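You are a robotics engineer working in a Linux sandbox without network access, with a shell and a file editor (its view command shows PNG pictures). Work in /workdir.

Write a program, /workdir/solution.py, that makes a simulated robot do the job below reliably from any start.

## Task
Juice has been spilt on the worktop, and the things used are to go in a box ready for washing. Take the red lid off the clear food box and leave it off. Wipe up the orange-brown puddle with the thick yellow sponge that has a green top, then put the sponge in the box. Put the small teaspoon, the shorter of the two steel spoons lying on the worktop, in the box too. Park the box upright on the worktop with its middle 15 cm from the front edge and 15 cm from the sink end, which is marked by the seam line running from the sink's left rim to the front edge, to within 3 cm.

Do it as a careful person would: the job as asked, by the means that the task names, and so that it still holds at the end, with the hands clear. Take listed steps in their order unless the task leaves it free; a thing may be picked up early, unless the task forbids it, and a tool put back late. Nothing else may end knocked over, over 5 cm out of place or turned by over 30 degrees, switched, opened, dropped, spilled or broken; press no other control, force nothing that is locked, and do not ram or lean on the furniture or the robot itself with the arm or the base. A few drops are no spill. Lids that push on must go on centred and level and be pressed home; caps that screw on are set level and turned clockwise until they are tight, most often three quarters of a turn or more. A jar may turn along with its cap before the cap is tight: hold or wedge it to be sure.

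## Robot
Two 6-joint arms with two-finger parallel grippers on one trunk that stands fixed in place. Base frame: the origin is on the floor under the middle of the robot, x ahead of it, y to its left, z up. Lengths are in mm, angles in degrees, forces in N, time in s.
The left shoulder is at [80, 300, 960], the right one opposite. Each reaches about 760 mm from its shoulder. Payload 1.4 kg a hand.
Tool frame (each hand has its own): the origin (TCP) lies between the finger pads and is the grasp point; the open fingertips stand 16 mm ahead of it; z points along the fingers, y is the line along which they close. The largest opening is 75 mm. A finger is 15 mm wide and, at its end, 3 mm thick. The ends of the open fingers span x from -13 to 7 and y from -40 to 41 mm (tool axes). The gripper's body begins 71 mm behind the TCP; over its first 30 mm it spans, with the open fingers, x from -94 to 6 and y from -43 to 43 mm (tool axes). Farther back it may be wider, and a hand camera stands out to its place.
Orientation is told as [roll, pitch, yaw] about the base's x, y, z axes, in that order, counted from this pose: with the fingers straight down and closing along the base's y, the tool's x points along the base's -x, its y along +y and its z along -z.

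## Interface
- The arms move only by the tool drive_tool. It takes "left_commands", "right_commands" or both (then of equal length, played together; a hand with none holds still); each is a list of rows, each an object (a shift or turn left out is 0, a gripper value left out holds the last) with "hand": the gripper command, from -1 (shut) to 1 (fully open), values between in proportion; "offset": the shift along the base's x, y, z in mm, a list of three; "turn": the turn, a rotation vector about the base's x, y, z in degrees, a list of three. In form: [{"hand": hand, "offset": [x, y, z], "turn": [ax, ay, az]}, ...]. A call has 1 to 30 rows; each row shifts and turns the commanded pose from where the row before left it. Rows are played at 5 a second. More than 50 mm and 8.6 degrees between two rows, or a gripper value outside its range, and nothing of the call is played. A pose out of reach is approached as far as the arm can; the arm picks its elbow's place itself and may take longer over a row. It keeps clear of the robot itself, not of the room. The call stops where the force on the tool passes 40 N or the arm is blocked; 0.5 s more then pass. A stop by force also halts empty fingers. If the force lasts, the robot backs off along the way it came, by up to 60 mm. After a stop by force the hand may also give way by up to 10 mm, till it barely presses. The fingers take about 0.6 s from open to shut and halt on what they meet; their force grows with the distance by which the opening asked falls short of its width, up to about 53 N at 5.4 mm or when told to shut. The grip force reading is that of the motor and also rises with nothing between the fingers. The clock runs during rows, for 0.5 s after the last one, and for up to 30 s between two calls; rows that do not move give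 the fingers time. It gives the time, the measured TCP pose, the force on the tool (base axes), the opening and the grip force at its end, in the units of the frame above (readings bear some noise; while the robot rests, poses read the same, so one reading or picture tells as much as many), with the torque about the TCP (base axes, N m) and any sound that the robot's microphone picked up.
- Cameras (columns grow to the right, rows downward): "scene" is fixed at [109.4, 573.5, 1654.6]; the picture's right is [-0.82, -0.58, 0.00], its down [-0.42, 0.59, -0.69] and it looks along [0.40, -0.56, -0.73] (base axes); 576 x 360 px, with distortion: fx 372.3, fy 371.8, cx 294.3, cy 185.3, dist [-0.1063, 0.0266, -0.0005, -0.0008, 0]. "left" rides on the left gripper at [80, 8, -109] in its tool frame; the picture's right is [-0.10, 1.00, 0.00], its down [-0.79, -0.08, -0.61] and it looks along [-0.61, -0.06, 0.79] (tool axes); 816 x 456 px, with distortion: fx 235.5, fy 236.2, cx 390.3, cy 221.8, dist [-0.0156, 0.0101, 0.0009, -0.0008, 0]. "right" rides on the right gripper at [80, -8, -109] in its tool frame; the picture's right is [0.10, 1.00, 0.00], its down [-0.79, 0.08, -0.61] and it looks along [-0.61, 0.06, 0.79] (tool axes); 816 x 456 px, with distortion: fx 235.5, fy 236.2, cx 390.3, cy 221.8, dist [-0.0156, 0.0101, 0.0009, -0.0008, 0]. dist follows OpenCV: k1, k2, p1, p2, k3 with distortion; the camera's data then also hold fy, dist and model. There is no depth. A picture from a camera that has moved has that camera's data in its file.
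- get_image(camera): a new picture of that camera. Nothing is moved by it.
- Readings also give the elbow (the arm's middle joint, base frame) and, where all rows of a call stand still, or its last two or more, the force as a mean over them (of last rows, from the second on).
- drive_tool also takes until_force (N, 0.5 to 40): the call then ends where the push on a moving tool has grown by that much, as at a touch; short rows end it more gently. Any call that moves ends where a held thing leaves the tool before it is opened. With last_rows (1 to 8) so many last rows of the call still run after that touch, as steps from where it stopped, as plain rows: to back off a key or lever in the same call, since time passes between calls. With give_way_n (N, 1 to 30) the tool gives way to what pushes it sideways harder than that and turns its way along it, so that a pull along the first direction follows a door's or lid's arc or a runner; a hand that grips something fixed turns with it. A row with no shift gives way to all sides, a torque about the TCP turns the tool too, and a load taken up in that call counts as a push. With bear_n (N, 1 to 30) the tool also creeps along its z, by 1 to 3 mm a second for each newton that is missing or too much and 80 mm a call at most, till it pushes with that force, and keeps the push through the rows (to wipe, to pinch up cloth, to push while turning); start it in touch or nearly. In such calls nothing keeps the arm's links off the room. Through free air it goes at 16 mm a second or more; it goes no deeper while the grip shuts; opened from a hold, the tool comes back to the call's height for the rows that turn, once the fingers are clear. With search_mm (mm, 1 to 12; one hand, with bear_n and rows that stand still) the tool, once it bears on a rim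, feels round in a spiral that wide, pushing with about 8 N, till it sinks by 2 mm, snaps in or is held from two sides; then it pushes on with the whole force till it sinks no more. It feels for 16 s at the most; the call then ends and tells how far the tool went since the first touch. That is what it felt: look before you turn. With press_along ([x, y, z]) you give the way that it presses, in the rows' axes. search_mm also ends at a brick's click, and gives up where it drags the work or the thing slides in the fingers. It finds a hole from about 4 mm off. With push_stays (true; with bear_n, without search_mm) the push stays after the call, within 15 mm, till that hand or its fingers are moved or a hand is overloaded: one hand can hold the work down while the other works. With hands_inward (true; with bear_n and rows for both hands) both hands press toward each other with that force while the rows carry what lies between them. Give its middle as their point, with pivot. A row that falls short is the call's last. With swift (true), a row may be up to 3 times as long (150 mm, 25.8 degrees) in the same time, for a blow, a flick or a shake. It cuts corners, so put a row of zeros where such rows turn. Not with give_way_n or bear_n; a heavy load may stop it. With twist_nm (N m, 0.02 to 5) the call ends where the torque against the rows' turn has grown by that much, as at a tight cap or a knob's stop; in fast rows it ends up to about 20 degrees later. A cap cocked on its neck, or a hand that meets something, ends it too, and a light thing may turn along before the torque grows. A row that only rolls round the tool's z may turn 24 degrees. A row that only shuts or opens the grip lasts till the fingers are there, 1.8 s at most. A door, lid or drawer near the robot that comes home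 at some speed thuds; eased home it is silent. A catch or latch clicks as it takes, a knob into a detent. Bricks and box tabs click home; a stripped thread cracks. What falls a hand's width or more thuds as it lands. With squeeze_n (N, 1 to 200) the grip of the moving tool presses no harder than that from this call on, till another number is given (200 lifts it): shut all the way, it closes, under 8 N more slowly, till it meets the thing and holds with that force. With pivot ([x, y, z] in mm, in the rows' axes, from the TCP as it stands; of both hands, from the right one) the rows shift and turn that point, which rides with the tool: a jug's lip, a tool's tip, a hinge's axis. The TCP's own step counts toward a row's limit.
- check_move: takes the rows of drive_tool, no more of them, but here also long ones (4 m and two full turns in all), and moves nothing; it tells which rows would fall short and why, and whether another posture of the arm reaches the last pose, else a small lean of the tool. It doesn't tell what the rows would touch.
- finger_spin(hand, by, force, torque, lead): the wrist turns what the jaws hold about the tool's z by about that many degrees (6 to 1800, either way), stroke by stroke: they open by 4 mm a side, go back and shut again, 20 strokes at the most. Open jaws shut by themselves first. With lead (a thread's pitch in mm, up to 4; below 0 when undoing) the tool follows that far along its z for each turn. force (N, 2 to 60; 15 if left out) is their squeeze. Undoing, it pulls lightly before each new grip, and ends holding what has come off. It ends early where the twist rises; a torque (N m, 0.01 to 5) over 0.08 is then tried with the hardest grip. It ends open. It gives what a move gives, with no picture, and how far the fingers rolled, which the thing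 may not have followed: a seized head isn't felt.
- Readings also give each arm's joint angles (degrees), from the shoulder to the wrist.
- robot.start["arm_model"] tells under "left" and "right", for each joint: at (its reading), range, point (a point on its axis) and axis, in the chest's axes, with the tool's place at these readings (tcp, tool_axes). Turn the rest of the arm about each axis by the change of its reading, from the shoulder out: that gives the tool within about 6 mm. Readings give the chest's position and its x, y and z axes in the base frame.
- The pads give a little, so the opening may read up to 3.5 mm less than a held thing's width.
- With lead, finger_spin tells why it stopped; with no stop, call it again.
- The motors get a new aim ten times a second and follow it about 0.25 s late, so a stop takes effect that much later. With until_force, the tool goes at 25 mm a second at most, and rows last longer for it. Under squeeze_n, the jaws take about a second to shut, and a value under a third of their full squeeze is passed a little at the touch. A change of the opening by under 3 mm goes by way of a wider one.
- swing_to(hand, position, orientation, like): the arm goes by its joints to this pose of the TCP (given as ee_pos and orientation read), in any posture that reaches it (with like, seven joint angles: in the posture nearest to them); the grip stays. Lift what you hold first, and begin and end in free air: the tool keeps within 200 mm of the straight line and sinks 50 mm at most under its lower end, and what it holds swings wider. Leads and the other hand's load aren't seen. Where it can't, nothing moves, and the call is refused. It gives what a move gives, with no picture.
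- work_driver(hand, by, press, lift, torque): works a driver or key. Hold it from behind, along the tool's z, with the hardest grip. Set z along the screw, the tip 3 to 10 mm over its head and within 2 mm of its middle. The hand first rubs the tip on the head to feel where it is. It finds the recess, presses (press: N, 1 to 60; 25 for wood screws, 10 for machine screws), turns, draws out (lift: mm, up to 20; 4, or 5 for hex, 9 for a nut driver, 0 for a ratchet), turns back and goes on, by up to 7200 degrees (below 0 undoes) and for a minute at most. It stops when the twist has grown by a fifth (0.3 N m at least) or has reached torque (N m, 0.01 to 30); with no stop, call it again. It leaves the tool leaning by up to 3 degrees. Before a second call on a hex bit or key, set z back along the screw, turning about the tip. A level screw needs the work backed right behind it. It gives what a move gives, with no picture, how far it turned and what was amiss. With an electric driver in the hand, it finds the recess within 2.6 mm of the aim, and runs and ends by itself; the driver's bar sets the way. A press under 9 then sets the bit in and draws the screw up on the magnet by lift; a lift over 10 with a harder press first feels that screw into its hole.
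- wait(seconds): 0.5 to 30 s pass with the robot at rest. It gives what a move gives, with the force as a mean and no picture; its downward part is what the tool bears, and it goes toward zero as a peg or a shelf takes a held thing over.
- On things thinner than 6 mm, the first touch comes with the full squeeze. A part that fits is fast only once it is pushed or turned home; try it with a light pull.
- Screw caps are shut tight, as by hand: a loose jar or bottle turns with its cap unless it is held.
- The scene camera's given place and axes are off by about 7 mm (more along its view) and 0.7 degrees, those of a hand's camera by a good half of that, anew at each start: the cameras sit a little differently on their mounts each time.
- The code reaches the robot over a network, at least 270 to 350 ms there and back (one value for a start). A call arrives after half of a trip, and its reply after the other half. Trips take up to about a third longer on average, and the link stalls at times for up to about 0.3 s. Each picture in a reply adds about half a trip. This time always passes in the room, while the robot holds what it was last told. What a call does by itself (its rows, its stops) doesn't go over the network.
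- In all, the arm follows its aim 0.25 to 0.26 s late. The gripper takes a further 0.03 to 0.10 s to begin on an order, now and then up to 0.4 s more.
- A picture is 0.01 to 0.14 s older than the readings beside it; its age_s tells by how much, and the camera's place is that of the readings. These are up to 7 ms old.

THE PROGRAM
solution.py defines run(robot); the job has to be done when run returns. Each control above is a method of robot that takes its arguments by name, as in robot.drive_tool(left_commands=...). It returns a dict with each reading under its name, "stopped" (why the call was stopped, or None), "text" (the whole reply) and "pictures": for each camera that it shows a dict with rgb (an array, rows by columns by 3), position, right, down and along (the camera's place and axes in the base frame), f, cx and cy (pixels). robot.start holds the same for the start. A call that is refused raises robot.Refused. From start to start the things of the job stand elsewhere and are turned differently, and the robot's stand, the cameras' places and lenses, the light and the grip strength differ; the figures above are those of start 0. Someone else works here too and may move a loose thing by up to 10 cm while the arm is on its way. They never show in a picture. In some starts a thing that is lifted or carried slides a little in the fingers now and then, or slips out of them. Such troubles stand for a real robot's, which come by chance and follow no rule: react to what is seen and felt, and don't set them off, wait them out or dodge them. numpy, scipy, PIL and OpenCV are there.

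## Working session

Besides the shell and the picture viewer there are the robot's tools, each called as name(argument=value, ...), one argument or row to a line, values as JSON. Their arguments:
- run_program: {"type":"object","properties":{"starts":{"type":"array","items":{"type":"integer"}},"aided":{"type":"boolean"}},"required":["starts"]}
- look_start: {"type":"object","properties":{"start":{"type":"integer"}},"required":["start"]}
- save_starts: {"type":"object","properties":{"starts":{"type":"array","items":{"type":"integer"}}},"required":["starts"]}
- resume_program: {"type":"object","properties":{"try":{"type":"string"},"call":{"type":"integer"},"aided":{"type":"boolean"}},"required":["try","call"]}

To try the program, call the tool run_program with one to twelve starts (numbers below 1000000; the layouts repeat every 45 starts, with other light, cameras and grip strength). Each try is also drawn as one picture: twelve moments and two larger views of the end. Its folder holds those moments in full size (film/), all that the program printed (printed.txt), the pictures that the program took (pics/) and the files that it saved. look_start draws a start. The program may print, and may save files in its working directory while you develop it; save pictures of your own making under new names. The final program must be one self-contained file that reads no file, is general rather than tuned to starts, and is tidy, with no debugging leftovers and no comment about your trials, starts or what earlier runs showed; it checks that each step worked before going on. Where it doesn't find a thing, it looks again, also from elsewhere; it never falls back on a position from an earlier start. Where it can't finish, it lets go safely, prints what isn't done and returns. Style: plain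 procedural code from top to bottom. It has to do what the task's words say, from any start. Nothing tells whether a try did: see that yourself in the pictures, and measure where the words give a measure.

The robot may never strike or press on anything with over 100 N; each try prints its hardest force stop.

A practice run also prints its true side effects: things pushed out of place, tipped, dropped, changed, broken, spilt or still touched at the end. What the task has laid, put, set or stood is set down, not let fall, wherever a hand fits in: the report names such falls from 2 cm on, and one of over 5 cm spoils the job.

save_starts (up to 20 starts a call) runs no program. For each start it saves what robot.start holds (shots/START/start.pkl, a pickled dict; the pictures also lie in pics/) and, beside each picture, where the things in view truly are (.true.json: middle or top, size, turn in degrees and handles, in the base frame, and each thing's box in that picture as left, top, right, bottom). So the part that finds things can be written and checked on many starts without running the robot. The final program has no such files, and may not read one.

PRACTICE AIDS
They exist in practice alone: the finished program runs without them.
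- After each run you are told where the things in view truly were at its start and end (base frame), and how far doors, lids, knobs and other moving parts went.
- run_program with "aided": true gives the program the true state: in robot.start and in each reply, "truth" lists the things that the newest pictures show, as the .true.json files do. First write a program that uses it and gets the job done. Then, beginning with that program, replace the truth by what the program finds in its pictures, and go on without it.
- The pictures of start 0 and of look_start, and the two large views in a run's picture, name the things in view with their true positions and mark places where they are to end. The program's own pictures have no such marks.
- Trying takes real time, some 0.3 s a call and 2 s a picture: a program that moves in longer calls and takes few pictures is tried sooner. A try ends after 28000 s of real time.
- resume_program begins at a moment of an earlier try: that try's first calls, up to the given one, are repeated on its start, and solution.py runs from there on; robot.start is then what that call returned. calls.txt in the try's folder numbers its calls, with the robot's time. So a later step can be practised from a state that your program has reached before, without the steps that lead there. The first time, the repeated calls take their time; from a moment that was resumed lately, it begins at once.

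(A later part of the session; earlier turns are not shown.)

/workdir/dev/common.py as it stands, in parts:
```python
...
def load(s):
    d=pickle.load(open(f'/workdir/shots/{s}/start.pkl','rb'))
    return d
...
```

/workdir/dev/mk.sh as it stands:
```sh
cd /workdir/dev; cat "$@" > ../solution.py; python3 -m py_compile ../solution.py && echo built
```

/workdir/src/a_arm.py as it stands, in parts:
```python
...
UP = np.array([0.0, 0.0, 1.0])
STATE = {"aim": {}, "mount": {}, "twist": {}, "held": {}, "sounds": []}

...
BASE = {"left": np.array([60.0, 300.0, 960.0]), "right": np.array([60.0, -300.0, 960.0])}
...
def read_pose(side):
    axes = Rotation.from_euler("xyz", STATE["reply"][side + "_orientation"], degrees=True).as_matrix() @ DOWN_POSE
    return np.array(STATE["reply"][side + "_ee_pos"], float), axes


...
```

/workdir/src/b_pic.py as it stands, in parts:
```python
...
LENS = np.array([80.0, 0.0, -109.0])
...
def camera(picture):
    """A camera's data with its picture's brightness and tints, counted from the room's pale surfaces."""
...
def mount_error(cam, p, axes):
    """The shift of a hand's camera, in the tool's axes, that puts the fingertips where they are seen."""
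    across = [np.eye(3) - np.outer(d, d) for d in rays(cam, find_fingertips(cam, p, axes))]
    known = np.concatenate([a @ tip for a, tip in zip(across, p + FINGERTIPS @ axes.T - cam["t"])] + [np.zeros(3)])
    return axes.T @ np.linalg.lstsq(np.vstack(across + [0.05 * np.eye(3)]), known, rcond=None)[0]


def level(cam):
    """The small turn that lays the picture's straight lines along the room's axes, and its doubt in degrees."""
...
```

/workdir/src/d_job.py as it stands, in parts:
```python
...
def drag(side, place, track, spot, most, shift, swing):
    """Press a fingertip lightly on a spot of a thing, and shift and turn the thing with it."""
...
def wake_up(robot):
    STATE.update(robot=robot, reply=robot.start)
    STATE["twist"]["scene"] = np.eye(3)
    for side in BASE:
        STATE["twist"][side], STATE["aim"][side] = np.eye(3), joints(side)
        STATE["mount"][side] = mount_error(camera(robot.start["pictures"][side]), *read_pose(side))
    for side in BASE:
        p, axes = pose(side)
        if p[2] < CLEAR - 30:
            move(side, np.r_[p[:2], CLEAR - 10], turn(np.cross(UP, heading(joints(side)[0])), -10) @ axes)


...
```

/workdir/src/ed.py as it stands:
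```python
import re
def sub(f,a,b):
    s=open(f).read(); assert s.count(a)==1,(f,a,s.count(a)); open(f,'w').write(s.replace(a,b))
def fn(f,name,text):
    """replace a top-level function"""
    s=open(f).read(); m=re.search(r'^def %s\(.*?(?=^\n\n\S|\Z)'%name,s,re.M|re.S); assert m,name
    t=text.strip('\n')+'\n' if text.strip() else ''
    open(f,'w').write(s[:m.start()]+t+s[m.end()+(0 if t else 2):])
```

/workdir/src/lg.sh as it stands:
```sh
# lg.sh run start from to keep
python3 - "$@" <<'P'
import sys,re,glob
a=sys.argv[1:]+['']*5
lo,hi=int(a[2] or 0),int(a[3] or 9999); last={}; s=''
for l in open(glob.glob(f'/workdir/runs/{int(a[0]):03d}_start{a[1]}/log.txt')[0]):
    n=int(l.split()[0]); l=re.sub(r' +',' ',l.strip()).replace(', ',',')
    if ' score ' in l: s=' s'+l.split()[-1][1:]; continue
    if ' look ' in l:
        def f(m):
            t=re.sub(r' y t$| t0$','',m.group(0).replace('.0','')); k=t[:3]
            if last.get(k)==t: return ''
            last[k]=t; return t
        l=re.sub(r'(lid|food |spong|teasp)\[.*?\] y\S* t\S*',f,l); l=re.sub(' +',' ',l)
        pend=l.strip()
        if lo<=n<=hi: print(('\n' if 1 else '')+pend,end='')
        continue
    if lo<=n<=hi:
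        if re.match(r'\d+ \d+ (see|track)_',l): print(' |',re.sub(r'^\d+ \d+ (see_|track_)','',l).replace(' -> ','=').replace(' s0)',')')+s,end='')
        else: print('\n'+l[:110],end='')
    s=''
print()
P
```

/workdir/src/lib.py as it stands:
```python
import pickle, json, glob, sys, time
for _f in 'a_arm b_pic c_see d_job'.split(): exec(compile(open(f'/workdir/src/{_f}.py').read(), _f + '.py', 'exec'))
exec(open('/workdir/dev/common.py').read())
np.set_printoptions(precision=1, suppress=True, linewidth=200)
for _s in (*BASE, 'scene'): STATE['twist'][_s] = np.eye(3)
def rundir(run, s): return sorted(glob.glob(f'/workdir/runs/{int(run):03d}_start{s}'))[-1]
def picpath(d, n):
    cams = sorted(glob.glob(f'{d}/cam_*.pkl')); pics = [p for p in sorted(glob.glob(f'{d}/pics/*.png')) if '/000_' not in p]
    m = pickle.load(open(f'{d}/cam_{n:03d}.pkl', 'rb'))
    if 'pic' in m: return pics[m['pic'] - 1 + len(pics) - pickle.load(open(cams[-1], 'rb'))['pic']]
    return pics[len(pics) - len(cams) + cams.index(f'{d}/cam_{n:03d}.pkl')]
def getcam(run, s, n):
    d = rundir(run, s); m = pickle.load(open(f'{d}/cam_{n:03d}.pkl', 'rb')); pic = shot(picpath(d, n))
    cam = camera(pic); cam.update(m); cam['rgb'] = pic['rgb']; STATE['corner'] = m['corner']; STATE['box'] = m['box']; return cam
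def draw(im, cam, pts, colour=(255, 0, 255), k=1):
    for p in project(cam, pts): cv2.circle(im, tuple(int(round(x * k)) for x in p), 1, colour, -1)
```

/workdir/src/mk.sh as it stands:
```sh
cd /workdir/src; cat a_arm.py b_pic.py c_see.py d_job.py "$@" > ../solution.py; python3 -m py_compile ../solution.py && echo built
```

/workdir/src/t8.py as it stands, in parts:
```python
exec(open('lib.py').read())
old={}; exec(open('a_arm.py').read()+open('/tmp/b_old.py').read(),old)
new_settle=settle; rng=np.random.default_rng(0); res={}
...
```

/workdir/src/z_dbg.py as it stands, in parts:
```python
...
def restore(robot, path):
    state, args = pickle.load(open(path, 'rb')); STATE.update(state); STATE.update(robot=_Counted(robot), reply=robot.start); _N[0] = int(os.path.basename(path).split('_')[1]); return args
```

run_program(
  starts=[3,18,21,26,32,33,34,36,37,38,39,40],
  aided=true,
)

```text
start 3: the program crashed; ended at 5 s after 4 calls; force stops 0; side effects: sponge was laid on the spill, not wiped over it; picture: runs/057_start3/film.png
truly, at the start (base frame, mm): food box middle [570.0, 50.0, 930.0], turned 0.0 degrees; sponge middle [548.0, -238.0, 945.0]; teaspoon middle [692.0, 249.0, 907.0], turned -3.0 degrees; worktop top [710.0, 520.0, 900.0], turned -90.0 degrees; scouring pad middle [480.0, 400.0, 905.0]; top kitchen drawer middle [572.0, 85.0, 777.0], slid to 0.0 (shut 0.0, open 475.0); lid middle [570.0, 50.0, 959.0], turned 0.0 degrees; second kitchen drawer middle [572.0, 85.0, 634.0], slid to 0.0 (shut 0.0, open 475.0)
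truly, at the end (base frame, mm): food box middle [570.0, 50.0, 930.0], turned 0.0 degrees; sponge middle [548.0, -238.0, 945.0]; teaspoon middle [692.0, 249.0, 907.0], turned -3.0 degrees; worktop top [710.0, 520.0, 900.0], turned -90.0 degrees; scouring pad middle [480.0, 400.0, 905.0]; lid middle [570.0, 50.0, 959.0], turned 0.0 degrees; top kitchen drawer middle [572.0, 85.0, 777.0], slid to 0.0 (shut 0.0, open 475.0)
truly, parts that move: top kitchen drawer slides from 0 (shut) to 475 (open) mm: 0 at the start, 0 to 0 on the way, 0 at the end; second kitchen drawer slides from 0 (shut) to 475 (open) mm: 0 at the start, 0 to 0 on the way, 0 at the end
Traceback (most recent call last):
  File "solution.py", line 1341, in run
    _run(_Counted(robot))
    ~~~~^^^^^^^^^^^^^^^^^
  File "solution.py", line 1259, in run
    STATE["corner"] = find("seam", "right", see_marks, np.array([400.0, -230.0]))
                      ~~~~^^^^^^^^^^^^^^^^^^^^^^^^^^^^^^^^^^^^^^^^^^^^^^^^^^^^^^^
  File "solution.py", line 748, in find
    found = see(peer(side, spot[:2] + shift, height, swing, width))
                ~~~~^^^^^^^^^^^^^^^^^^^^^^^^^^^^^^^^^^^^^^^^^^^^^^
  File "solution.py", line 418, in peer
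    return look(side)
  File "solution.py", line 1326, in look
    n0 = _N[0]; cam = _look(name); cam['n'] = _N[0] - n0
                      ~~~~~^^^^^^
  File "solution.py", line 394, in look
    if name == "scene" or np.linalg.norm(np.subtract(before[name + "_ee_pos"], read_pose(name)[0])) < 1.5:
                                                                               ~~~~~~~~~^^^^^^
  File "solution.py", line 108, in read_pose
    axes = Rotation.from_euler("xyz", STATE["reply"][side + "_orientation"], degrees=True).as_matrix() @ DOWN_POSE
                                      ~~~~~~~~~~~~~~^^^^^^^^^^^^^^^^^^^^^^^
KeyError: 'right_orientation'

start 18: the program crashed; ended at 5 s after 4 calls; force stops 0; side effects: sponge was laid on the spill, not wiped over it; picture: runs/057_start18/film.png
truly, at the start (base frame, mm): food box middle [570.0, 0.0, 930.0], turned 0.0 degrees; sponge middle [704.0, -137.0, 916.0]; teaspoon middle [559.0, 208.0, 907.0], turned -68.0 degrees; worktop top [710.0, 470.0, 900.0], turned -90.0 degrees; scouring pad middle [480.0, 350.0, 905.0]; top kitchen drawer middle [572.0, 35.0, 777.0], slid to 0.0 (shut 0.0, open 475.0); lid middle [570.0, 0.0, 959.0], turned 0.0 degrees; second kitchen drawer middle [572.0, 35.0, 634.0], slid to 0.0 (shut 0.0, open 475.0); mug middle [460.0, 634.0, 954.0], turned -90.0 degrees
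truly, at the end (base frame, mm): food box middle [570.0, 0.0, 930.0], turned 0.0 degrees; sponge middle [704.0, -137.0, 916.0]; teaspoon middle [559.0, 208.0, 907.0], turned -68.0 degrees; worktop top [710.0, 470.0, 900.0], turned -90.0 degrees; scouring pad middle [480.0, 350.0, 905.0]; lid middle [570.0, 0.0, 959.0], turned 0.0 degrees; top kitchen drawer middle [572.0, 35.0, 777.0], slid to 0.0 (shut 0.0, open 475.0); mug middle [460.0, 634.0, 954.0], turned -90.0 degrees
truly, parts that move: top kitchen drawer slides from 0 (shut) to 475 (open) mm: 0 at the start, 0 to 0 on the way, 0 at the end; second kitchen drawer slides from 0 (shut) to 475 (open) mm: 0 at the start, 0 to 0 on the way, 0 at the end
Traceback (most recent call last):
  File "solution.py", line 1341, in run
    _run(_Counted(robot))
    ~~~~^^^^^^^^^^^^^^^^^
  File "solution.py", line 1259, in run
    STATE["corner"] = find("seam", "right", see_marks, np.array([400.0, -230.0]))
                      ~~~~^^^^^^^^^^^^^^^^^^^^^^^^^^^^^^^^^^^^^^^^^^^^^^^^^^^^^^^
  File "solution.py", line 748, in find
    found = see(peer(side, spot[:2] + shift, height, swing, width))
                ~~~~^^^^^^^^^^^^^^^^^^^^^^^^^^^^^^^^^^^^^^^^^^^^^^
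  File "solution.py", line 418, in peer
    return look(side)
  File "solution.py", line 1326, in look
    n0 = _N[0]; cam = _look(name); cam['n'] = _N[0] - n0
                      ~~~~~^^^^^^
  File "solution.py", line 394, in look
    if name == "scene" or np.linalg.norm(np.subtract(before[name + "_ee_pos"], read_pose(name)[0])) < 1.5:
                                                                               ~~~~~~~~~^^^^^^
  File "solution.py", line 108, in read_pose
    axes = Rotation.from_euler("xyz", STATE["reply"][side + "_orientation"], degrees=True).as_matrix() @ DOWN_POSE
                                      ~~~~~~~~~~~~~~^^^^^^^^^^^^^^^^^^^^^^^
KeyError: 'right_orientation'

start 21: the program crashed; ended at 6 s after 4 calls; force stops 0; side effects: sponge was laid on the spill, not wiped over it; picture: runs/057_start21/film.png
truly, at the start (base frame, mm): food box middle [570.0, 0.0, 930.0], turned 0.0 degrees; sponge middle [613.0, -165.0, 916.0]; teaspoon middle [645.0, 173.0, 907.0], turned 126.0 degrees; worktop top [710.0, 470.0, 900.0], turned -90.0 degrees; scouring pad middle [480.0, 350.0, 905.0]; top kitchen drawer middle [572.0, 35.0, 777.0], slid to 0.0 (shut 0.0, open 475.0); lid middle [570.0, 0.0, 959.0], turned 0.0 degrees; second kitchen drawer middle [572.0, 35.0, 634.0], slid to 0.0 (shut 0.0, open 475.0); mug middle [460.0, 634.0, 954.0], turned -90.0 degrees
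truly, at the end (base frame, mm): food box middle [570.0, 0.0, 930.0], turned 0.0 degrees; sponge middle [613.0, -165.0, 916.0]; teaspoon middle [645.0, 173.0, 907.0], turned 126.0 degrees; worktop top [710.0, 470.0, 900.0], turned -90.0 degrees; scouring pad middle [480.0, 350.0, 905.0]; lid middle [570.0, 0.0, 959.0], turned 0.0 degrees; top kitchen drawer middle [572.0, 35.0, 777.0], slid to 0.0 (shut 0.0, open 475.0); mug middle [460.0, 634.0, 954.0], turned -90.0 degrees
truly, parts that move: top kitchen drawer slides from 0 (shut) to 475 (open) mm: 0 at the start, 0 to 0 on the way, 0 at the end; second kitchen drawer slides from 0 (shut) to 475 (open) mm: 0 at the start, 0 to 0 on the way, 0 at the end
Traceback (most recent call last):
  File "solution.py", line 1341, in run
    _run(_Counted(robot))
    ~~~~^^^^^^^^^^^^^^^^^
  File "solution.py", line 1259, in run
    STATE["corner"] = find("seam", "right", see_marks, np.array([400.0, -230.0]))
                      ~~~~^^^^^^^^^^^^^^^^^^^^^^^^^^^^^^^^^^^^^^^^^^^^^^^^^^^^^^^
  File "solution.py", line 748, in find
    found = see(peer(side, spot[:2] + shift, height, swing, width))
                ~~~~^^^^^^^^^^^^^^^^^^^^^^^^^^^^^^^^^^^^^^^^^^^^^^
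  File "solution.py", line 418, in peer
    return look(side)
  File "solution.py", line 1326, in look
    n0 = _N[0]; cam = _look(name); cam['n'] = _N[0] - n0
                      ~~~~~^^^^^^
  File "solution.py", line 394, in look
    if name == "scene" or np.linalg.norm(np.subtract(before[name + "_ee_pos"], read_pose(name)[0])) < 1.5:
                                                                               ~~~~~~~~~^^^^^^
  File "solution.py", line 108, in read_pose
    axes = Rotation.from_euler("xyz", STATE["reply"][side + "_orientation"], degrees=True).as_matrix() @ DOWN_POSE
                                      ~~~~~~~~~~~~~~^^^^^^^^^^^^^^^^^^^^^^^
KeyError: 'right_orientation'

start 26: the program crashed; ended at 3 s after 2 calls; force stops 0; side effects: sponge was laid on the spill, not wiped over it; picture: runs/057_start26/film.png
truly, at the start (base frame, mm): food box middle [520.0, 100.0, 930.0], turned 0.0 degrees; sponge middle [683.0, -145.0, 916.0]; teaspoon middle [618.0, 339.0, 907.0], turned -79.0 degrees; worktop top [660.0, 570.0, 900.0], turned -90.0 degrees; scouring pad middle [430.0, 450.0, 905.0]; lid middle [520.0, 100.0, 959.0], turned 0.0 degrees; top kitchen drawer middle [522.0, 135.0, 777.0], slid to 0.0 (shut 0.0, open 475.0); plain spoon middle [656.0, 492.0, 905.0], turned -2.0 degrees
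truly, at the end (base frame, mm): food box middle [520.0, 100.0, 930.0], turned 0.0 degrees; sponge middle [683.0, -145.0, 916.0]; teaspoon middle [618.0, 339.0, 907.0], turned -79.0 degrees; worktop top [660.0, 570.0, 900.0], turned -90.0 degrees; scouring pad middle [430.0, 450.0, 905.0]; lid middle [520.0, 100.0, 959.0], turned 0.0 degrees; top kitchen drawer middle [522.0, 135.0, 777.0], slid to 0.0 (shut 0.0, open 475.0); slim teaspoon middle [731.0, -324.0, 826.0], turned 1.0 degrees; slim teaspoon middle [732.0, -333.0, 826.0], turned 12.0 degrees; patterned fork middle [739.0, -361.0, 833.0], turned 47.0 degrees; small whisk middle [763.0, -378.0, 845.0], turned 84.0 degrees; patterned spoon middle [749.0, -360.0, 833.0], turned 60.0 degrees; small fork middle [766.0, -373.0, 830.0], turned 138.0 degrees; plain spoon middle [656.0, 492.0, 905.0], turned -2.0 degrees; mug middle [746.0, -349.0, 798.0], turned -162.0 degrees
truly, parts that move: top kitchen drawer slides from 0 (shut) to 475 (open) mm: 0 at the start, 0 to 0 on the way, 0 at the end
Traceback (most recent call last):
  File "solution.py", line 1341, in run
    _run(_Counted(robot))
    ~~~~^^^^^^^^^^^^^^^^^
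  File "solution.py", line 1259, in run
    STATE["corner"] = find("seam", "right", see_marks, np.array([400.0, -230.0]))
                      ~~~~^^^^^^^^^^^^^^^^^^^^^^^^^^^^^^^^^^^^^^^^^^^^^^^^^^^^^^^
  File "solution.py", line 748, in find
    found = see(peer(side, spot[:2] + shift, height, swing, width))
                ~~~~^^^^^^^^^^^^^^^^^^^^^^^^^^^^^^^^^^^^^^^^^^^^^^
  File "solution.py", line 418, in peer
    return look(side)
  File "solution.py", line 1326, in look
    n0 = _N[0]; cam = _look(name); cam['n'] = _N[0] - n0
                      ~~~~~^^^^^^
  File "solution.py", line 394, in look
    if name == "scene" or np.linalg.norm(np.subtract(before[name + "_ee_pos"], read_pose(name)[0])) < 1.5:
                                                                               ~~~~~~~~~^^^^^^
  File "solution.py", line 108, in read_pose
    axes = Rotation.from_euler("xyz", STATE["reply"][side + "_orientation"], degrees=True).as_matrix() @ DOWN_POSE
                                      ~~~~~~~~~~~~~~^^^^^^^^^^^^^^^^^^^^^^^
KeyError: 'right_orientation'

start 32: the program crashed; ended at 3 s after 2 calls; force stops 0; side effects: sponge was laid on the spill, not wiped over it; picture: runs/057_start32/film.png
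truly, at the start (base frame, mm): food box middle [520.0, 0.0, 930.0], turned 0.0 degrees; sponge middle [614.0, -211.0, 916.0]; teaspoon middle [419.0, 145.0, 907.0], turned -9.0 degrees; worktop top [660.0, 470.0, 900.0], turned -90.0 degrees; scouring pad middle [430.0, 350.0, 905.0]; mug middle [410.0, 634.0, 954.0], turned -90.0 degrees; lid middle [520.0, 0.0, 959.0], turned 0.0 degrees; plain spoon middle [656.0, 392.0, 905.0], turned -2.0 degrees; top kitchen drawer middle [522.0, 35.0, 777.0], slid to 0.0 (shut 0.0, open 475.0)
truly, at the end (base frame, mm): food box middle [520.0, 0.0, 930.0], turned 0.0 degrees; sponge middle [614.0, -211.0, 916.0]; teaspoon middle [419.0, 145.0, 907.0], turned -9.0 degrees; worktop top [660.0, 470.0, 900.0], turned -90.0 degrees; scouring pad middle [430.0, 350.0, 905.0]; lid middle [520.0, 0.0, 959.0], turned 0.0 degrees; mug middle [410.0, 634.0, 954.0], turned -90.0 degrees; top kitchen drawer middle [522.0, 35.0, 777.0], slid to 0.0 (shut 0.0, open 475.0); plain spoon middle [656.0, 392.0, 905.0], turned -2.0 degrees
truly, parts that move: top kitchen drawer slides from 0 (shut) to 475 (open) mm: 0 at the start, 0 to 0 on the way, 0 at the end
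Traceback (most recent call last):
  File "solution.py", line 1341, in run
    _run(_Counted(robot))
    ~~~~^^^^^^^^^^^^^^^^^
  File "solution.py", line 1259, in run
    STATE["corner"] = find("seam", "right", see_marks, np.array([400.0, -230.0]))
                      ~~~~^^^^^^^^^^^^^^^^^^^^^^^^^^^^^^^^^^^^^^^^^^^^^^^^^^^^^^^
  File "solution.py", line 748, in find
    found = see(peer(side, spot[:2] + shift, height, swing, width))
                ~~~~^^^^^^^^^^^^^^^^^^^^^^^^^^^^^^^^^^^^^^^^^^^^^^
  File "solution.py", line 418, in peer
    return look(side)
  File "solution.py", line 1326, in look
    n0 = _N[0]; cam = _look(name); cam['n'] = _N[0] - n0
                      ~~~~~^^^^^^
  File "solution.py", line 394, in look
    if name == "scene" or np.linalg.norm(np.subtract(before[name + "_ee_pos"], read_pose(name)[0])) < 1.5:
                                                                               ~~~~~~~~~^^^^^^
  File "solution.py", line 108, in read_pose
    axes = Rotation.from_euler("xyz", STATE["reply"][side + "_orientation"], degrees=True).as_matrix() @ DOWN_POSE
                                      ~~~~~~~~~~~~~~^^^^^^^^^^^^^^^^^^^^^^^
KeyError: 'right_orientation'

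start 33: the program crashed; ended at 6 s after 4 calls; force stops 0; side effects: sponge was laid on the spill, not wiped over it; picture: runs/057_start33/film.png
truly, at the start (base frame, mm): food box middle [570.0, 50.0, 930.0], turned 0.0 degrees; sponge middle [616.0, -179.0, 916.0]; teaspoon middle [678.0, 209.0, 907.0], turned -73.0 degrees; worktop top [710.0, 520.0, 900.0], turned -90.0 degrees; scouring pad middle [480.0, 400.0, 905.0]; top kitchen drawer middle [572.0, 85.0, 777.0], slid to 0.0 (shut 0.0, open 475.0); lid middle [570.0, 50.0, 959.0], turned 0.0 degrees; second kitchen drawer middle [572.0, 85.0, 634.0], slid to 0.0 (shut 0.0, open 475.0)
truly, at the end (base frame, mm): food box middle [570.0, 50.0, 930.0], turned 0.0 degrees; sponge middle [616.0, -179.0, 916.0]; teaspoon middle [678.0, 209.0, 907.0], turned -73.0 degrees; worktop top [710.0, 520.0, 900.0], turned -90.0 degrees; scouring pad middle [480.0, 400.0, 905.0]; lid middle [570.0, 50.0, 959.0], turned 0.0 degrees; top kitchen drawer middle [572.0, 85.0, 777.0], slid to 0.0 (shut 0.0, open 475.0)
truly, parts that move: top kitchen drawer slides from 0 (shut) to 475 (open) mm: 0 at the start, 0 to 0 on the way, 0 at the end; second kitchen drawer slides from 0 (shut) to 475 (open) mm: 0 at the start, 0 to 0 on the way, 0 at the end
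Traceback (most recent call last):
  File "solution.py", line 1341, in run
    _run(_Counted(robot))
    ~~~~^^^^^^^^^^^^^^^^^
  File "solution.py", line 1259, in run
    STATE["corner"] = find("seam", "right", see_marks, np.array([400.0, -230.0]))
                      ~~~~^^^^^^^^^^^^^^^^^^^^^^^^^^^^^^^^^^^^^^^^^^^^^^^^^^^^^^^
  File "solution.py", line 748, in find
    found = see(peer(side, spot[:2] + shift, height, swing, width))
                ~~~~^^^^^^^^^^^^^^^^^^^^^^^^^^^^^^^^^^^^^^^^^^^^^^
  File "solution.py", line 418, in peer
    return look(side)
  File "solution.py", line 1326, in look
    n0 = _N[0]; cam = _look(name); cam['n'] = _N[0] - n0
                      ~~~~~^^^^^^
  File "solution.py", line 394, in look
    if name == "scene" or np.linalg.norm(np.subtract(before[name + "_ee_pos"], read_pose(name)[0])) < 1.5:
                                                                               ~~~~~~~~~^^^^^^
  File "solution.py", line 108, in read_pose
    axes = Rotation.from_euler("xyz", STATE["reply"][side + "_orientation"], degrees=True).as_matrix() @ DOWN_POSE
                                      ~~~~~~~~~~~~~~^^^^^^^^^^^^^^^^^^^^^^^
KeyError: 'right_orientation'

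start 34: the program crashed; ended at 3 s after 2 calls; force stops 0; side effects: sponge was laid on the spill, not wiped over it; picture: runs/057_start34/film.png
truly, at the start (base frame, mm): food box middle [520.0, 50.0, 930.0], turned 0.0 degrees; sponge middle [653.0, -193.0, 916.0]; teaspoon middle [641.0, 272.0, 907.0], turned -41.0 degrees; worktop top [660.0, 520.0, 900.0], turned -90.0 degrees; scouring pad middle [430.0, 400.0, 905.0]; lid middle [520.0, 50.0, 959.0], turned 0.0 degrees; top kitchen drawer middle [522.0, 85.0, 777.0], slid to 0.0 (shut 0.0, open 475.0); mug middle [410.0, 684.0, 954.0], turned -90.0 degrees; plain spoon middle [656.0, 442.0, 905.0], turned -2.0 degrees
truly, at the end (base frame, mm): food box middle [520.0, 50.0, 930.0], turned 0.0 degrees; sponge middle [653.0, -193.0, 916.0]; teaspoon middle [641.0, 272.0, 907.0], turned -41.0 degrees; worktop top [660.0, 520.0, 900.0], turned -90.0 degrees; scouring pad middle [430.0, 400.0, 905.0]; lid middle [520.0, 50.0, 959.0], turned 0.0 degrees; top kitchen drawer middle [522.0, 85.0, 777.0], slid to 0.0 (shut 0.0, open 475.0); mug middle [410.0, 684.0, 954.0], turned -90.0 degrees; plain spoon middle [656.0, 442.0, 905.0], turned -2.0 degrees; slim teaspoon middle [731.0, -374.0, 826.0], turned 1.0 degrees; slim teaspoon middle [732.0, -383.0, 826.0], turned 12.0 degrees
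truly, parts that move: top kitchen drawer slides from 0 (shut) to 475 (open) mm: 0 at the start, 0 to 0 on the way, 0 at the end
Traceback (most recent call last):
  File "solution.py", line 1341, in run
    _run(_Counted(robot))
    ~~~~^^^^^^^^^^^^^^^^^
  File "solution.py", line 1259, in run
    STATE["corner"] = find("seam", "right", see_marks, np.array([400.0, -230.0]))
                      ~~~~^^^^^^^^^^^^^^^^^^^^^^^^^^^^^^^^^^^^^^^^^^^^^^^^^^^^^^^
  File "solution.py", line 748, in find
    found = see(peer(side, spot[:2] + shift, height, swing, width))
                ~~~~^^^^^^^^^^^^^^^^^^^^^^^^^^^^^^^^^^^^^^^^^^^^^^
  File "solution.py", line 418, in peer
    return look(side)
  File "solution.py", line 1326, in look
    n0 = _N[0]; cam = _look(name); cam['n'] = _N[0] - n0
                      ~~~~~^^^^^^
  File "solution.py", line 394, in look
    if name == "scene" or np.linalg.norm(np.subtract(before[name + "_ee_pos"], read_pose(name)[0])) < 1.5:
                                                                               ~~~~~~~~~^^^^^^
  File "solution.py", line 108, in read_pose
    axes = Rotation.from_euler("xyz", STATE["reply"][side + "_orientation"], degrees=True).as_matrix() @ DOWN_POSE
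                                      ~~~~~~~~~~~~~~^^^^^^^^^^^^^^^^^^^^^^^
KeyError: 'right_orientation'

start 36: the program crashed; ended at 3 s after 2 calls; force stops 0; side effects: sponge was laid on the spill, not wiped over it; picture: runs/057_start36/film.png
truly, at the start (base frame, mm): food box middle [520.0, 100.0, 930.0], turned 0.0 degrees; sponge middle [663.0, -156.0, 916.0]; teaspoon middle [554.0, 250.0, 907.0], turned 89.0 degrees; worktop top [660.0, 570.0, 900.0], turned -90.0 degrees; scouring pad middle [430.0, 450.0, 905.0]; lid middle [520.0, 100.0, 959.0], turned 0.0 degrees; top kitchen drawer middle [522.0, 135.0, 777.0], slid to 0.0 (shut 0.0, open 475.0); plain spoon middle [656.0, 492.0, 905.0], turned -2.0 degrees
truly, at the end (base frame, mm): food box middle [520.0, 100.0, 930.0], turned 0.0 degrees; sponge middle [663.0, -156.0, 916.0]; teaspoon middle [554.0, 250.0, 907.0], turned 89.0 degrees; worktop top [660.0, 570.0, 900.0], turned -90.0 degrees; scouring pad middle [430.0, 450.0, 905.0]; lid middle [520.0, 100.0, 959.0], turned 0.0 degrees; top kitchen drawer middle [522.0, 135.0, 777.0], slid to 0.0 (shut 0.0, open 475.0); slim teaspoon middle [731.0, -324.0, 826.0], turned 1.0 degrees; slim teaspoon middle [732.0, -333.0, 826.0], turned 12.0 degrees; patterned fork middle [739.0, -361.0, 833.0], turned 47.0 degrees; small whisk middle [763.0, -378.0, 845.0], turned 84.0 degrees; patterned spoon middle [749.0, -360.0, 833.0], turned 60.0 degrees; small fork middle [766.0, -373.0, 830.0], turned 138.0 degrees; plain spoon middle [656.0, 492.0, 905.0], turned -2.0 degrees
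truly, parts that move: top kitchen drawer slides from 0 (shut) to 475 (open) mm: 0 at the start, 0 to 0 on the way, 0 at the end
Traceback (most recent call last):
  File "solution.py", line 1341, in run
    _run(_Counted(robot))
    ~~~~^^^^^^^^^^^^^^^^^
  File "solution.py", line 1259, in run
    STATE["corner"] = find("seam", "right", see_marks, np.array([400.0, -230.0]))
                      ~~~~^^^^^^^^^^^^^^^^^^^^^^^^^^^^^^^^^^^^^^^^^^^^^^^^^^^^^^^
  File "solution.py", line 748, in find
    found = see(peer(side, spot[:2] + shift, height, swing, width))
                ~~~~^^^^^^^^^^^^^^^^^^^^^^^^^^^^^^^^^^^^^^^^^^^^^^
  File "solution.py", line 418, in peer
    return look(side)
  File "solution.py", line 1326, in look
    n0 = _N[0]; cam = _look(name); cam['n'] = _N[0] - n0
                      ~~~~~^^^^^^
  File "solution.py", line 394, in look
    if name == "scene" or np.linalg.norm(np.subtract(before[name + "_ee_pos"], read_pose(name)[0])) < 1.5:
                                                                               ~~~~~~~~~^^^^^^
  File "solution.py", line 108, in read_pose
    axes = Rotation.from_euler("xyz", STATE["reply"][side + "_orientation"], degrees=True).as_matrix() @ DOWN_POSE
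                                      ~~~~~~~~~~~~~~^^^^^^^^^^^^^^^^^^^^^^^
KeyError: 'right_orientation'

start 37: the program crashed; ended at 6 s after 4 calls; force stops 0; side effects: sponge was laid on the spill, not wiped over it; picture: runs/057_start37/film.png
truly, at the start (base frame, mm): food box middle [620.0, 0.0, 930.0], turned 0.0 degrees; sponge middle [645.0, -163.0, 916.0]; teaspoon middle [757.0, 166.0, 907.0], turned 24.0 degrees; worktop top [760.0, 470.0, 900.0], turned -90.0 degrees; scouring pad middle [530.0, 350.0, 905.0]; mug middle [510.0, 634.0, 954.0], turned -90.0 degrees; top kitchen drawer middle [622.0, 35.0, 777.0], slid to 0.0 (shut 0.0, open 475.0); lid middle [620.0, 0.0, 959.0], turned 0.0 degrees
truly, at the end (base frame, mm): food box middle [620.0, 0.0, 930.0], turned 0.0 degrees; sponge middle [645.0, -163.0, 916.0]; teaspoon middle [757.0, 166.0, 907.0], turned 24.0 degrees; worktop top [760.0, 470.0, 900.0], turned -90.0 degrees; scouring pad middle [530.0, 350.0, 905.0]; lid middle [620.0, 0.0, 959.0], turned 0.0 degrees; mug middle [510.0, 634.0, 954.0], turned -90.0 degrees; top kitchen drawer middle [622.0, 35.0, 777.0], slid to 0.0 (shut 0.0, open 475.0)
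truly, parts that move: top kitchen drawer slides from 0 (shut) to 475 (open) mm: 0 at the start, 0 to 0 on the way, 0 at the end
Traceback (most recent call last):
  File "solution.py", line 1341, in run
    _run(_Counted(robot))
    ~~~~^^^^^^^^^^^^^^^^^
  File "solution.py", line 1259, in run
    STATE["corner"] = find("seam", "right", see_marks, np.array([400.0, -230.0]))
                      ~~~~^^^^^^^^^^^^^^^^^^^^^^^^^^^^^^^^^^^^^^^^^^^^^^^^^^^^^^^
  File "solution.py", line 748, in find
    found = see(peer(side, spot[:2] + shift, height, swing, width))
                ~~~~^^^^^^^^^^^^^^^^^^^^^^^^^^^^^^^^^^^^^^^^^^^^^^
  File "solution.py", line 418, in peer
    return look(side)
  File "solution.py", line 1326, in look
    n0 = _N[0]; cam = _look(name); cam['n'] = _N[0] - n0
                      ~~~~~^^^^^^
  File "solution.py", line 394, in look
    if name == "scene" or np.linalg.norm(np.subtract(before[name + "_ee_pos"], read_pose(name)[0])) < 1.5:
                                                                               ~~~~~~~~~^^^^^^
  File "solution.py", line 108, in read_pose
    axes = Rotation.from_euler("xyz", STATE["reply"][side + "_orientation"], degrees=True).as_matrix() @ DOWN_POSE
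                                      ~~~~~~~~~~~~~~^^^^^^^^^^^^^^^^^^^^^^^
KeyError: 'right_orientation'

start 38: the program crashed; ended at 3 s after 2 calls; force stops 0; side effects: sponge was laid on the spill, not wiped over it; picture: runs/057_start38/film.png
truly, at the start (base frame, mm): food box middle [520.0, 50.0, 930.0], turned 0.0 degrees; sponge middle [667.0, -207.0, 917.0]; teaspoon middle [630.0, 172.0, 907.0], turned -15.0 degrees; worktop top [660.0, 520.0, 900.0], turned -90.0 degrees; scouring pad middle [430.0, 400.0, 905.0]; lid middle [520.0, 50.0, 959.0], turned 0.0 degrees; top kitchen drawer middle [522.0, 85.0, 777.0], slid to 0.0 (shut 0.0, open 475.0); mug middle [410.0, 684.0, 954.0], turned -90.0 degrees; plain spoon middle [656.0, 442.0, 905.0], turned -2.0 degrees
truly, at the end (base frame, mm): food box middle [520.0, 50.0, 930.0], turned 0.0 degrees; sponge middle [667.0, -207.0, 917.0]; teaspoon middle [630.0, 172.0, 907.0], turned -15.0 degrees; worktop top [660.0, 520.0, 900.0], turned -90.0 degrees; scouring pad middle [430.0, 400.0, 905.0]; lid middle [520.0, 50.0, 959.0], turned 0.0 degrees; top kitchen drawer middle [522.0, 85.0, 777.0], slid to 0.0 (shut 0.0, open 475.0); mug middle [410.0, 684.0, 954.0], turned -90.0 degrees; plain spoon middle [656.0, 442.0, 905.0], turned -2.0 degrees; slim teaspoon middle [731.0, -374.0, 826.0], turned 1.0 degrees; slim teaspoon middle [732.0, -383.0, 826.0], turned 12.0 degrees
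truly, parts that move: top kitchen drawer slides from 0 (shut) to 475 (open) mm: 0 at the start, 0 to 0 on the way, 0 at the end
Traceback (most recent call last):
  File "solution.py", line 1341, in run
    _run(_Counted(robot))
    ~~~~^^^^^^^^^^^^^^^^^
  File "solution.py", line 1259, in run
    STATE["corner"] = find("seam", "right", see_marks, np.array([400.0, -230.0]))
                      ~~~~^^^^^^^^^^^^^^^^^^^^^^^^^^^^^^^^^^^^^^^^^^^^^^^^^^^^^^^
  File "solution.py", line 748, in find
    found = see(peer(side, spot[:2] + shift, height, swing, width))
                ~~~~^^^^^^^^^^^^^^^^^^^^^^^^^^^^^^^^^^^^^^^^^^^^^^
  File "solution.py", line 418, in peer
    return look(side)
  File "solution.py", line 1326, in look
    n0 = _N[0]; cam = _look(name); cam['n'] = _N[0] - n0
                      ~~~~~^^^^^^
  File "solution.py", line 394, in look
    if name == "scene" or np.linalg.norm(np.subtract(before[name + "_ee_pos"], read_pose(name)[0])) < 1.5:
                                                                               ~~~~~~~~~^^^^^^
  File "solution.py", line 108, in read_pose
    axes = Rotation.from_euler("xyz", STATE["reply"][side + "_orientation"], degrees=True).as_matrix() @ DOWN_POSE
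                                      ~~~~~~~~~~~~~~^^^^^^^^^^^^^^^^^^^^^^^
KeyError: 'right_orientation'

start 39: the program crashed; ended at 6 s after 4 calls; force stops 0; side effects: sponge was laid on the spill, not wiped over it; picture: runs/057_start39/film.png
truly, at the start (base frame, mm): food box middle [570.0, 100.0, 930.0], turned 0.0 degrees; sponge middle [616.0, -86.0, 916.0]; teaspoon middle [495.0, 242.0, 907.0], turned -130.0 degrees; worktop top [710.0, 570.0, 900.0], turned -90.0 degrees; scouring pad middle [480.0, 450.0, 905.0]; top kitchen drawer middle [572.0, 135.0, 777.0], slid to 0.0 (shut 0.0, open 475.0); lid middle [570.0, 100.0, 959.0], turned 0.0 degrees; second kitchen drawer middle [572.0, 135.0, 634.0], slid to 0.0 (shut 0.0, open 475.0)
truly, at the end (base frame, mm): food box middle [570.0, 100.0, 930.0], turned 0.0 degrees; sponge middle [616.0, -86.0, 916.0]; teaspoon middle [495.0, 242.0, 907.0], turned -130.0 degrees; worktop top [710.0, 570.0, 900.0], turned -90.0 degrees; scouring pad middle [480.0, 450.0, 905.0]; lid middle [570.0, 100.0, 959.0], turned 0.0 degrees; top kitchen drawer middle [572.0, 135.0, 777.0], slid to 0.0 (shut 0.0, open 475.0)
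truly, parts that move: top kitchen drawer slides from 0 (shut) to 475 (open) mm: 0 at the start, 0 to 0 on the way, 0 at the end; second kitchen drawer slides from 0 (shut) to 475 (open) mm: 0 at the start, 0 to 0 on the way, 0 at the end
Traceback (most recent call last):
  File "solution.py", line 1341, in run
    _run(_Counted(robot))
    ~~~~^^^^^^^^^^^^^^^^^
  File "solution.py", line 1259, in run
    STATE["corner"] = find("seam", "right", see_marks, np.array([400.0, -230.0]))
                      ~~~~^^^^^^^^^^^^^^^^^^^^^^^^^^^^^^^^^^^^^^^^^^^^^^^^^^^^^^^
  File "solution.py", line 748, in find
    found = see(peer(side, spot[:2] + shift, height, swing, width))
                ~~~~^^^^^^^^^^^^^^^^^^^^^^^^^^^^^^^^^^^^^^^^^^^^^^
  File "solution.py", line 418, in peer
    return look(side)
  File "solution.py", line 1326, in look
    n0 = _N[0]; cam = _look(name); cam['n'] = _N[0] - n0
                      ~~~~~^^^^^^
  File "solution.py", line 394, in look
    if name == "scene" or np.linalg.norm(np.subtract(before[name + "_ee_pos"], read_pose(name)[0])) < 1.5:
                                                                               ~~~~~~~~~^^^^^^
  File "solution.py", line 108, in read_pose
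    axes = Rotation.from_euler("xyz", STATE["reply"][side + "_orientation"], degrees=True).as_matrix() @ DOWN_POSE
                                      ~~~~~~~~~~~~~~^^^^^^^^^^^^^^^^^^^^^^^
KeyError: 'right_orientation'

start 40: the program crashed; ended at 6 s after 4 calls; force stops 0; side effects: sponge was laid on the spill, not wiped over it; picture: runs/057_start40/film.png
truly, at the start (base frame, mm): food box middle [570.0, 50.0, 930.0], turned 0.0 degrees; sponge middle [629.0, -165.0, 916.0]; teaspoon middle [547.0, 246.0, 907.0], turned 105.0 degrees; worktop top [710.0, 520.0, 900.0], turned -90.0 degrees; scouring pad middle [480.0, 400.0, 905.0]; top kitchen drawer middle [572.0, 85.0, 777.0], slid to 0.0 (shut 0.0, open 475.0); lid middle [570.0, 50.0, 959.0], turned 0.0 degrees; second kitchen drawer middle [572.0, 85.0, 634.0], slid to 0.0 (shut 0.0, open 475.0)
truly, at the end (base frame, mm): food box middle [570.0, 50.0, 930.0], turned 0.0 degrees; sponge middle [629.0, -165.0, 916.0]; teaspoon middle [547.0, 246.0, 907.0], turned 105.0 degrees; worktop top [710.0, 520.0, 900.0], turned -90.0 degrees; scouring pad middle [480.0, 400.0, 905.0]; lid middle [570.0, 50.0, 959.0], turned 0.0 degrees; top kitchen drawer middle [572.0, 85.0, 777.0], slid to 0.0 (shut 0.0, open 475.0)
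truly, parts that move: top kitchen drawer slides from 0 (shut) to 475 (open) mm: 0 at the start, 0 to 0 on the way, 0 at the end; second kitchen drawer slides from 0 (shut) to 475 (open) mm: 0 at the start, 0 to 0 on the way, 0 at the end
Traceback (most recent call last):
  File "solution.py", line 1341, in run
    _run(_Counted(robot))
    ~~~~^^^^^^^^^^^^^^^^^
  File "solution.py", line 1259, in run
    STATE["corner"] = find("seam", "right", see_marks, np.array([400.0, -230.0]))
                      ~~~~^^^^^^^^^^^^^^^^^^^^^^^^^^^^^^^^^^^^^^^^^^^^^^^^^^^^^^^
  File "solution.py", line 748, in find
    found = see(peer(side, spot[:2] + shift, height, swing, width))
                ~~~~^^^^^^^^^^^^^^^^^^^^^^^^^^^^^^^^^^^^^^^^^^^^^^
  File "solution.py", line 418, in peer
    return look(side)
  File "solution.py", line 1326, in look
    n0 = _N[0]; cam = _look(name); cam['n'] = _N[0] - n0
                      ~~~~~^^^^^^
  File "solution.py", line 394, in look
    if name == "scene" or np.linalg.norm(np.subtract(before[name + "_ee_pos"], read_pose(name)[0])) < 1.5:
                                                                               ~~~~~~~~~^^^^^^
  File "solution.py", line 108, in read_pose
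    axes = Rotation.from_euler("xyz", STATE["reply"][side + "_orientation"], degrees=True).as_matrix() @ DOWN_POSE
                                      ~~~~~~~~~~~~~~^^^^^^^^^^^^^^^^^^^^^^^
KeyError: 'right_orientation'
```

```bash
cd /workdir/src; python3 - <<'P'
from ed import *
fn('b_pic.py','look','''
def steady_picture(name):
    """A picture from a camera that stands where the arm's last reading has it; a stretched arm swings for a while."""
    for attempt in range(5):
        picture = STATE["robot"].get_image(camera=name)["pictures"][name]
        if name == "scene":
            break
        p, axes = read_pose(name)
        if np.linalg.norm(p + axes @ (LENS + [0, 8 if name == "left" else -8, 0]) - picture["position"]) < 2:
            break
        STATE["reply"] = STATE["robot"].wait(seconds=0.5)
    return picture


def look(name):
    cam = camera(steady_picture(name))
    twist, doubt = level(cam)
    if doubt < 0.3:
        STATE["twist"][name] = twist
    if name != "scene":
        p, axes = read_pose(name)
        cam["t"] = p + STATE["twist"][name] @ (cam["t"] + axes @ STATE["mount"][name] - p)
    cam["R"] = STATE["twist"][name] @ cam["R"]
    return cam
''')
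P
python3 - <<'P'
exec(open('/workdir/src/lib.py').read())
for f in sorted(glob.glob('/workdir/shots/*/start.pkl'))[:45:9]:
    S=pickle.load(open(f,'rb')); STATE['reply']=S
    for s in BASE:
        p,a=read_pose(s); print((S['pictures'][s]['position']-p)@a,end=' ')
    print()
P
sh mk.sh z_dbg.py
```

```text
[  80.     7.1 -109.9] [  80.4   -7.7 -109.4] 
[  79.7    7.3 -109.4] [  80.6   -7.6 -109.5] 
[  81.3    8.4 -109.9] [  79.6   -7.6 -108.9] 
[  80.5    7.4 -110. ] [  80.3   -7.5 -109.2] 
[  79.4    7.3 -110.1] [  80.6   -8.1 -109.1] 
built
```

run_program(
  starts=[3],
  aided=true,
)

```text
start 3: the program ran to its end; ended at 393 s after 227 calls; force stops 0; side effects: sponge was laid on the spill, not wiped over it; picture: runs/058_start3/film.png
truly, at the start (base frame, mm): food box middle [570.0, 50.0, 930.0], turned 0.0 degrees; sponge middle [548.0, -238.0, 945.0]; teaspoon middle [692.0, 249.0, 907.0], turned -3.0 degrees; worktop top [710.0, 520.0, 900.0], turned -90.0 degrees; scouring pad middle [480.0, 400.0, 905.0]; top kitchen drawer middle [572.0, 85.0, 777.0], slid to 0.0 (shut 0.0, open 475.0); lid middle [570.0, 50.0, 959.0], turned 0.0 degrees; second kitchen drawer middle [572.0, 85.0, 634.0], slid to 0.0 (shut 0.0, open 475.0)
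truly, at the end (base frame, mm): food box middle [445.0, 65.0, 930.0], turned 21.0 degrees; sponge middle [549.0, -219.0, 927.0]; teaspoon middle [692.0, 249.0, 907.0], turned -3.0 degrees; worktop top [710.0, 520.0, 900.0], turned -90.0 degrees; scouring pad middle [480.0, 400.0, 905.0]; lid middle [437.0, 547.0, 913.0], turned -1.0 degrees; mug middle [460.0, 684.0, 954.0], turned -90.0 degrees; plain spoon middle [706.0, 442.0, 905.0], turned -2.0 degrees; side plate middle [710.0, 600.0, 910.0], turned -60.0 degrees
truly, parts that move: top kitchen drawer slides from 0 (shut) to 475 (open) mm: 0 at the start, 0 to 0 on the way, 0 at the end; second kitchen drawer slides from 0 (shut) to 475 (open) mm: 0 at the start, 0 to 0 on the way, 0 at the end
Stopped: the sponge could not be picked up
Not done: wipe up the puddle; put the sponge in the box; put the teaspoon in the box; park the box
```

```bash
cd /workdir/src; python3 - <<'P'
from ed import *
sub('b_pic.py','''p + axes @ (LENS + [0, 8 if name == "left" else -8, 0]) - picture["position"]) < 2:''','''p + axes @ STATE["lens"][name] - picture["position"]) < 1.5:''')
sub('a_arm.py','"mount": {},','"lens": {}, "mount": {},')
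sub('d_job.py','''        STATE["mount"][side] = mount_error(camera(robot.start["pictures"][side]), *read_pose(side))
''','''        cam, (p, axes) = camera(robot.start["pictures"][side]), read_pose(side)
        STATE["lens"][side], STATE["mount"][side] = (cam["t"] - p) @ axes, mount_error(cam, p, axes)
''')
P
python3 sm.py 58; sh lg.sh 58 3 128 185; awk '$1>143 && $1<156' ../runs/058_start3/joints.txt | sed 's/  */ /g; s/read.*\] p/p/' | cut -c1-170
```

```text
3 387s topple_spongex1 dragx7 | 108:s-lid.99 131:s-sponge.73 133:s-sponge.59 135:s-sponge 137:s-sponge.55

128 209 > wipe_puddle([[501,-86,900],arr(3085,3)])
128 209 > take_sponge([661,-116,900])
129 211 grip right 75 -> 75.0 f0.0 at [401,-372,1090]
131 213 look right [510,-164,1078] | sponge=None s.73
133 216 look right [436,-82,1124] | sponge=None s.59
134 216 look scene | sponge=([547,-247,943] y-99 s40) s.92
135 216 look left [396,411,1087] | sponge=None
137 223 look right [436,-310,1110] | sponge=None s.55
139 226 look right [427,-249,1031] | sponge=([548,-236,947] y-94 s46) s.76
139 226 > topple_sponge(([548,-236,947] y-94 s46))
143 238 grip right 75 -> 74.9 f0.1 at [547,-208,990]
146 242 look right [498,-244,1050] spong[549,-219,926] | sponge=([543,-216,940] y-96 s10) s.95
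146 242 > drag(right,([543,-216,940] y84 s0),track_sponge,[-25.02,-11.55,13],75,[-63,-11,0],-30.00)
148 248 look right [502,-246,1034] | sponge=([542,-218,950] y78) s.71
150 250 look right [538,-244,995] | sponge=([544,-216,947] y81) s.61
154 258 grip right 75 -> 75.0 f0.1 at [468,-250,985]
157 263 look right [471,-231,1030] | sponge=([543,-217,938] y-96 s11) s.95
157 263 > drag(right,([543,-217,938] y84 s0),track_sponge,[-25.01,-11.54,13],75,[-63,-11,0],-30.00)
159 268 look right [500,-250,1032] | sponge=([543,-219,949] y77) s.63
162 272 look right [540,-246,995] | sponge=([543,-216,946] y79) s.58
166 280 grip right 75 -> 75.0 f0.1 at [472,-249,988]
169 285 look right [472,-230,1034] spong[549,-219,927] | sponge=([543,-217,938] y-97 s11) s.93
169 285 > drag(right,([543,-217,938] y83 s0),track_sponge,[-24.96,-11.52,13],75,[-62,-11,0],-30.00)
171 291 look right [500,-249,1027] | sponge=([543,-220,949] y77) s.62
174 294 look right [539,-248,995] | sponge=([543,-216,947] y79) s.58
178 302 grip right 75 -> 75.0 f0.1 at [472,-247,985]
181 308 look right [470,-229,1030] spong[549,-219,926] | sponge=([542,-217,938] y-95 s12) s.93
181 308 > drag(right,([542,-217,938] y85 s0),track_sponge,[-25.09,-11.58,13],75,[-63,-11,0],-30.00)
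183 313 look right [497,-249,1030] | sponge=([541,-219,950] y77) s.61
144 right rows 2 aim [ 3.7 8.7 102.9 16.6 5.9 85.3] q [ 3.6 8.9 104.8 14.9 5.9 85.5] p [546, -208, 1028] F [-1, 0, -4]
145 right rows 13 aim [ 7.2 23.3 63.7 64.5 0.8 -0.7] q [ 6.8 23.3 62.3 65.5 1.4 -0.4] p [498, -244, 1050] F [0, -1, 0]
147 right rows 13 aim [ -1.7 -1.1 112.1 20. 7.3 84.9] q [ -1.3 -0.5 111.7 20.1 7.1 84.7] p [502, -246, 1034] F [6, -1, 2]
149 right rows 3 aim [ 1.6 8.8 109.5 14.2 -0.6 90.7] q [ 1.5 8.3 110. 14.4 -0.4 90.5] p [538, -244, 995] F [-2, 0, 0]
151 right rows 5 aim [ 0.8 12.7 112.2 13.4 1.7 88.9] q [ 1.2 11.7 111.7 12.2 1.8 89.5] p [537, -241, 962] F [0, 1, 4]
152 right rows 8 aim [ 12.7 -1. 124. 22.1 -26.6 116. ] q [ 12.3 -0.4 123.7 21.5 -26. 115.4] p [469, -249, 954] F [4, 1, -2]
153 right rows 3 aim [ 12.5 -2.8 117.9 28.9 -26.4 115.7] q [ 12.3 -2.8 119. 28.2 -26.4 115.6] p [468, -250, 985] F [-1, 0, -2]
154 right rows 2 aim [ 12.5 -2.8 117.9 28.9 -26.4 115.7] q [ 12.4 -2.8 118.9 28.3 -26.4 115.5] p [468, -250, 985] F [0, -1, -2]
155 right rows 2 aim [ 12.5 -4.7 109.3 38.9 -26.4 115.7] q [ 13. -4.1 109.6 39.3 -26.6 116. ] p [466, -246, 1031] F [0, -1, -4]
```

```bash
cd /workdir/src; cat > /tmp/exp.py <<'P'

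def run(robot):
    a = restore(robot, '/workdir/runs/058_start3/st_146_drag.pkl')
    STATE['lens'] = {s: LENS + [0, 8 if s == 'left' else -8, 0] for s in BASE}
    global trace
    t0 = trace
    def trace(side, poses, step=14.0, force=(0, 0, 0), width=None):
        if force[2] < 0:
            for p in poses: t0(side, [p], step, force); look(side)
            return True
        return t0(side, poses, step, force, width)
    drag(a[0], a[1], track_sponge, *a[2:])
    look("right")
P
sh mk.sh z_dbg.py /tmp/exp.py
```

```text
built
```

resume_program(
  try="058_start3",
  call=146,
  aided=true,
)

```text
start 3: the program ran to its end; ended at 263 s after 19 calls; force stops 0; side effects: sponge was laid on the spill, not wiped over it; picture: runs/059_start3/film.png
truly, at the start (base frame, mm): food box middle [570.0, 50.0, 930.0], turned 0.0 degrees; sponge middle [548.0, -238.0, 945.0]; teaspoon middle [692.0, 249.0, 907.0], turned -3.0 degrees; worktop top [710.0, 520.0, 900.0], turned -90.0 degrees; scouring pad middle [480.0, 400.0, 905.0]; top kitchen drawer middle [572.0, 85.0, 777.0], slid to 0.0 (shut 0.0, open 475.0); lid middle [570.0, 50.0, 959.0], turned 0.0 degrees; second kitchen drawer middle [572.0, 85.0, 634.0], slid to 0.0 (shut 0.0, open 475.0)
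truly, at the end (base frame, mm): food box middle [445.0, 65.0, 930.0], turned 21.0 degrees; sponge middle [549.0, -219.0, 927.0]; teaspoon middle [692.0, 249.0, 907.0], turned -3.0 degrees; worktop top [710.0, 520.0, 900.0], turned -90.0 degrees; scouring pad middle [480.0, 400.0, 905.0]; lid middle [437.0, 547.0, 913.0], turned -1.0 degrees; mug middle [460.0, 684.0, 954.0], turned -90.0 degrees; slim teaspoon middle [781.0, -374.0, 826.0], turned 1.0 degrees; slim teaspoon middle [782.0, -383.0, 826.0], turned 12.0 degrees; patterned fork middle [789.0, -411.0, 833.0], turned 47.0 degrees; plain spoon middle [706.0, 442.0, 905.0], turned -2.0 degrees; patterned spoon middle [799.0, -410.0, 833.0], turned 60.0 degrees; small whisk middle [813.0, -428.0, 845.0], turned 84.0 degrees; top kitchen drawer middle [572.0, 85.0, 777.0], slid to 0.0 (shut 0.0, open 475.0); small fork middle [816.0, -423.0, 830.0], turned 138.0 degrees; mug middle [796.0, -399.0, 798.0], turned -162.0 degrees
truly, parts that move: top kitchen drawer slides from 0 (shut) to 475 (open) mm: 0 at the start, 0 to 0 on the way, 0 at the end; second kitchen drawer slides from 0 (shut) to 475 (open) mm: 0 at the start, 0 to 0 on the way, 0 at the end
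```

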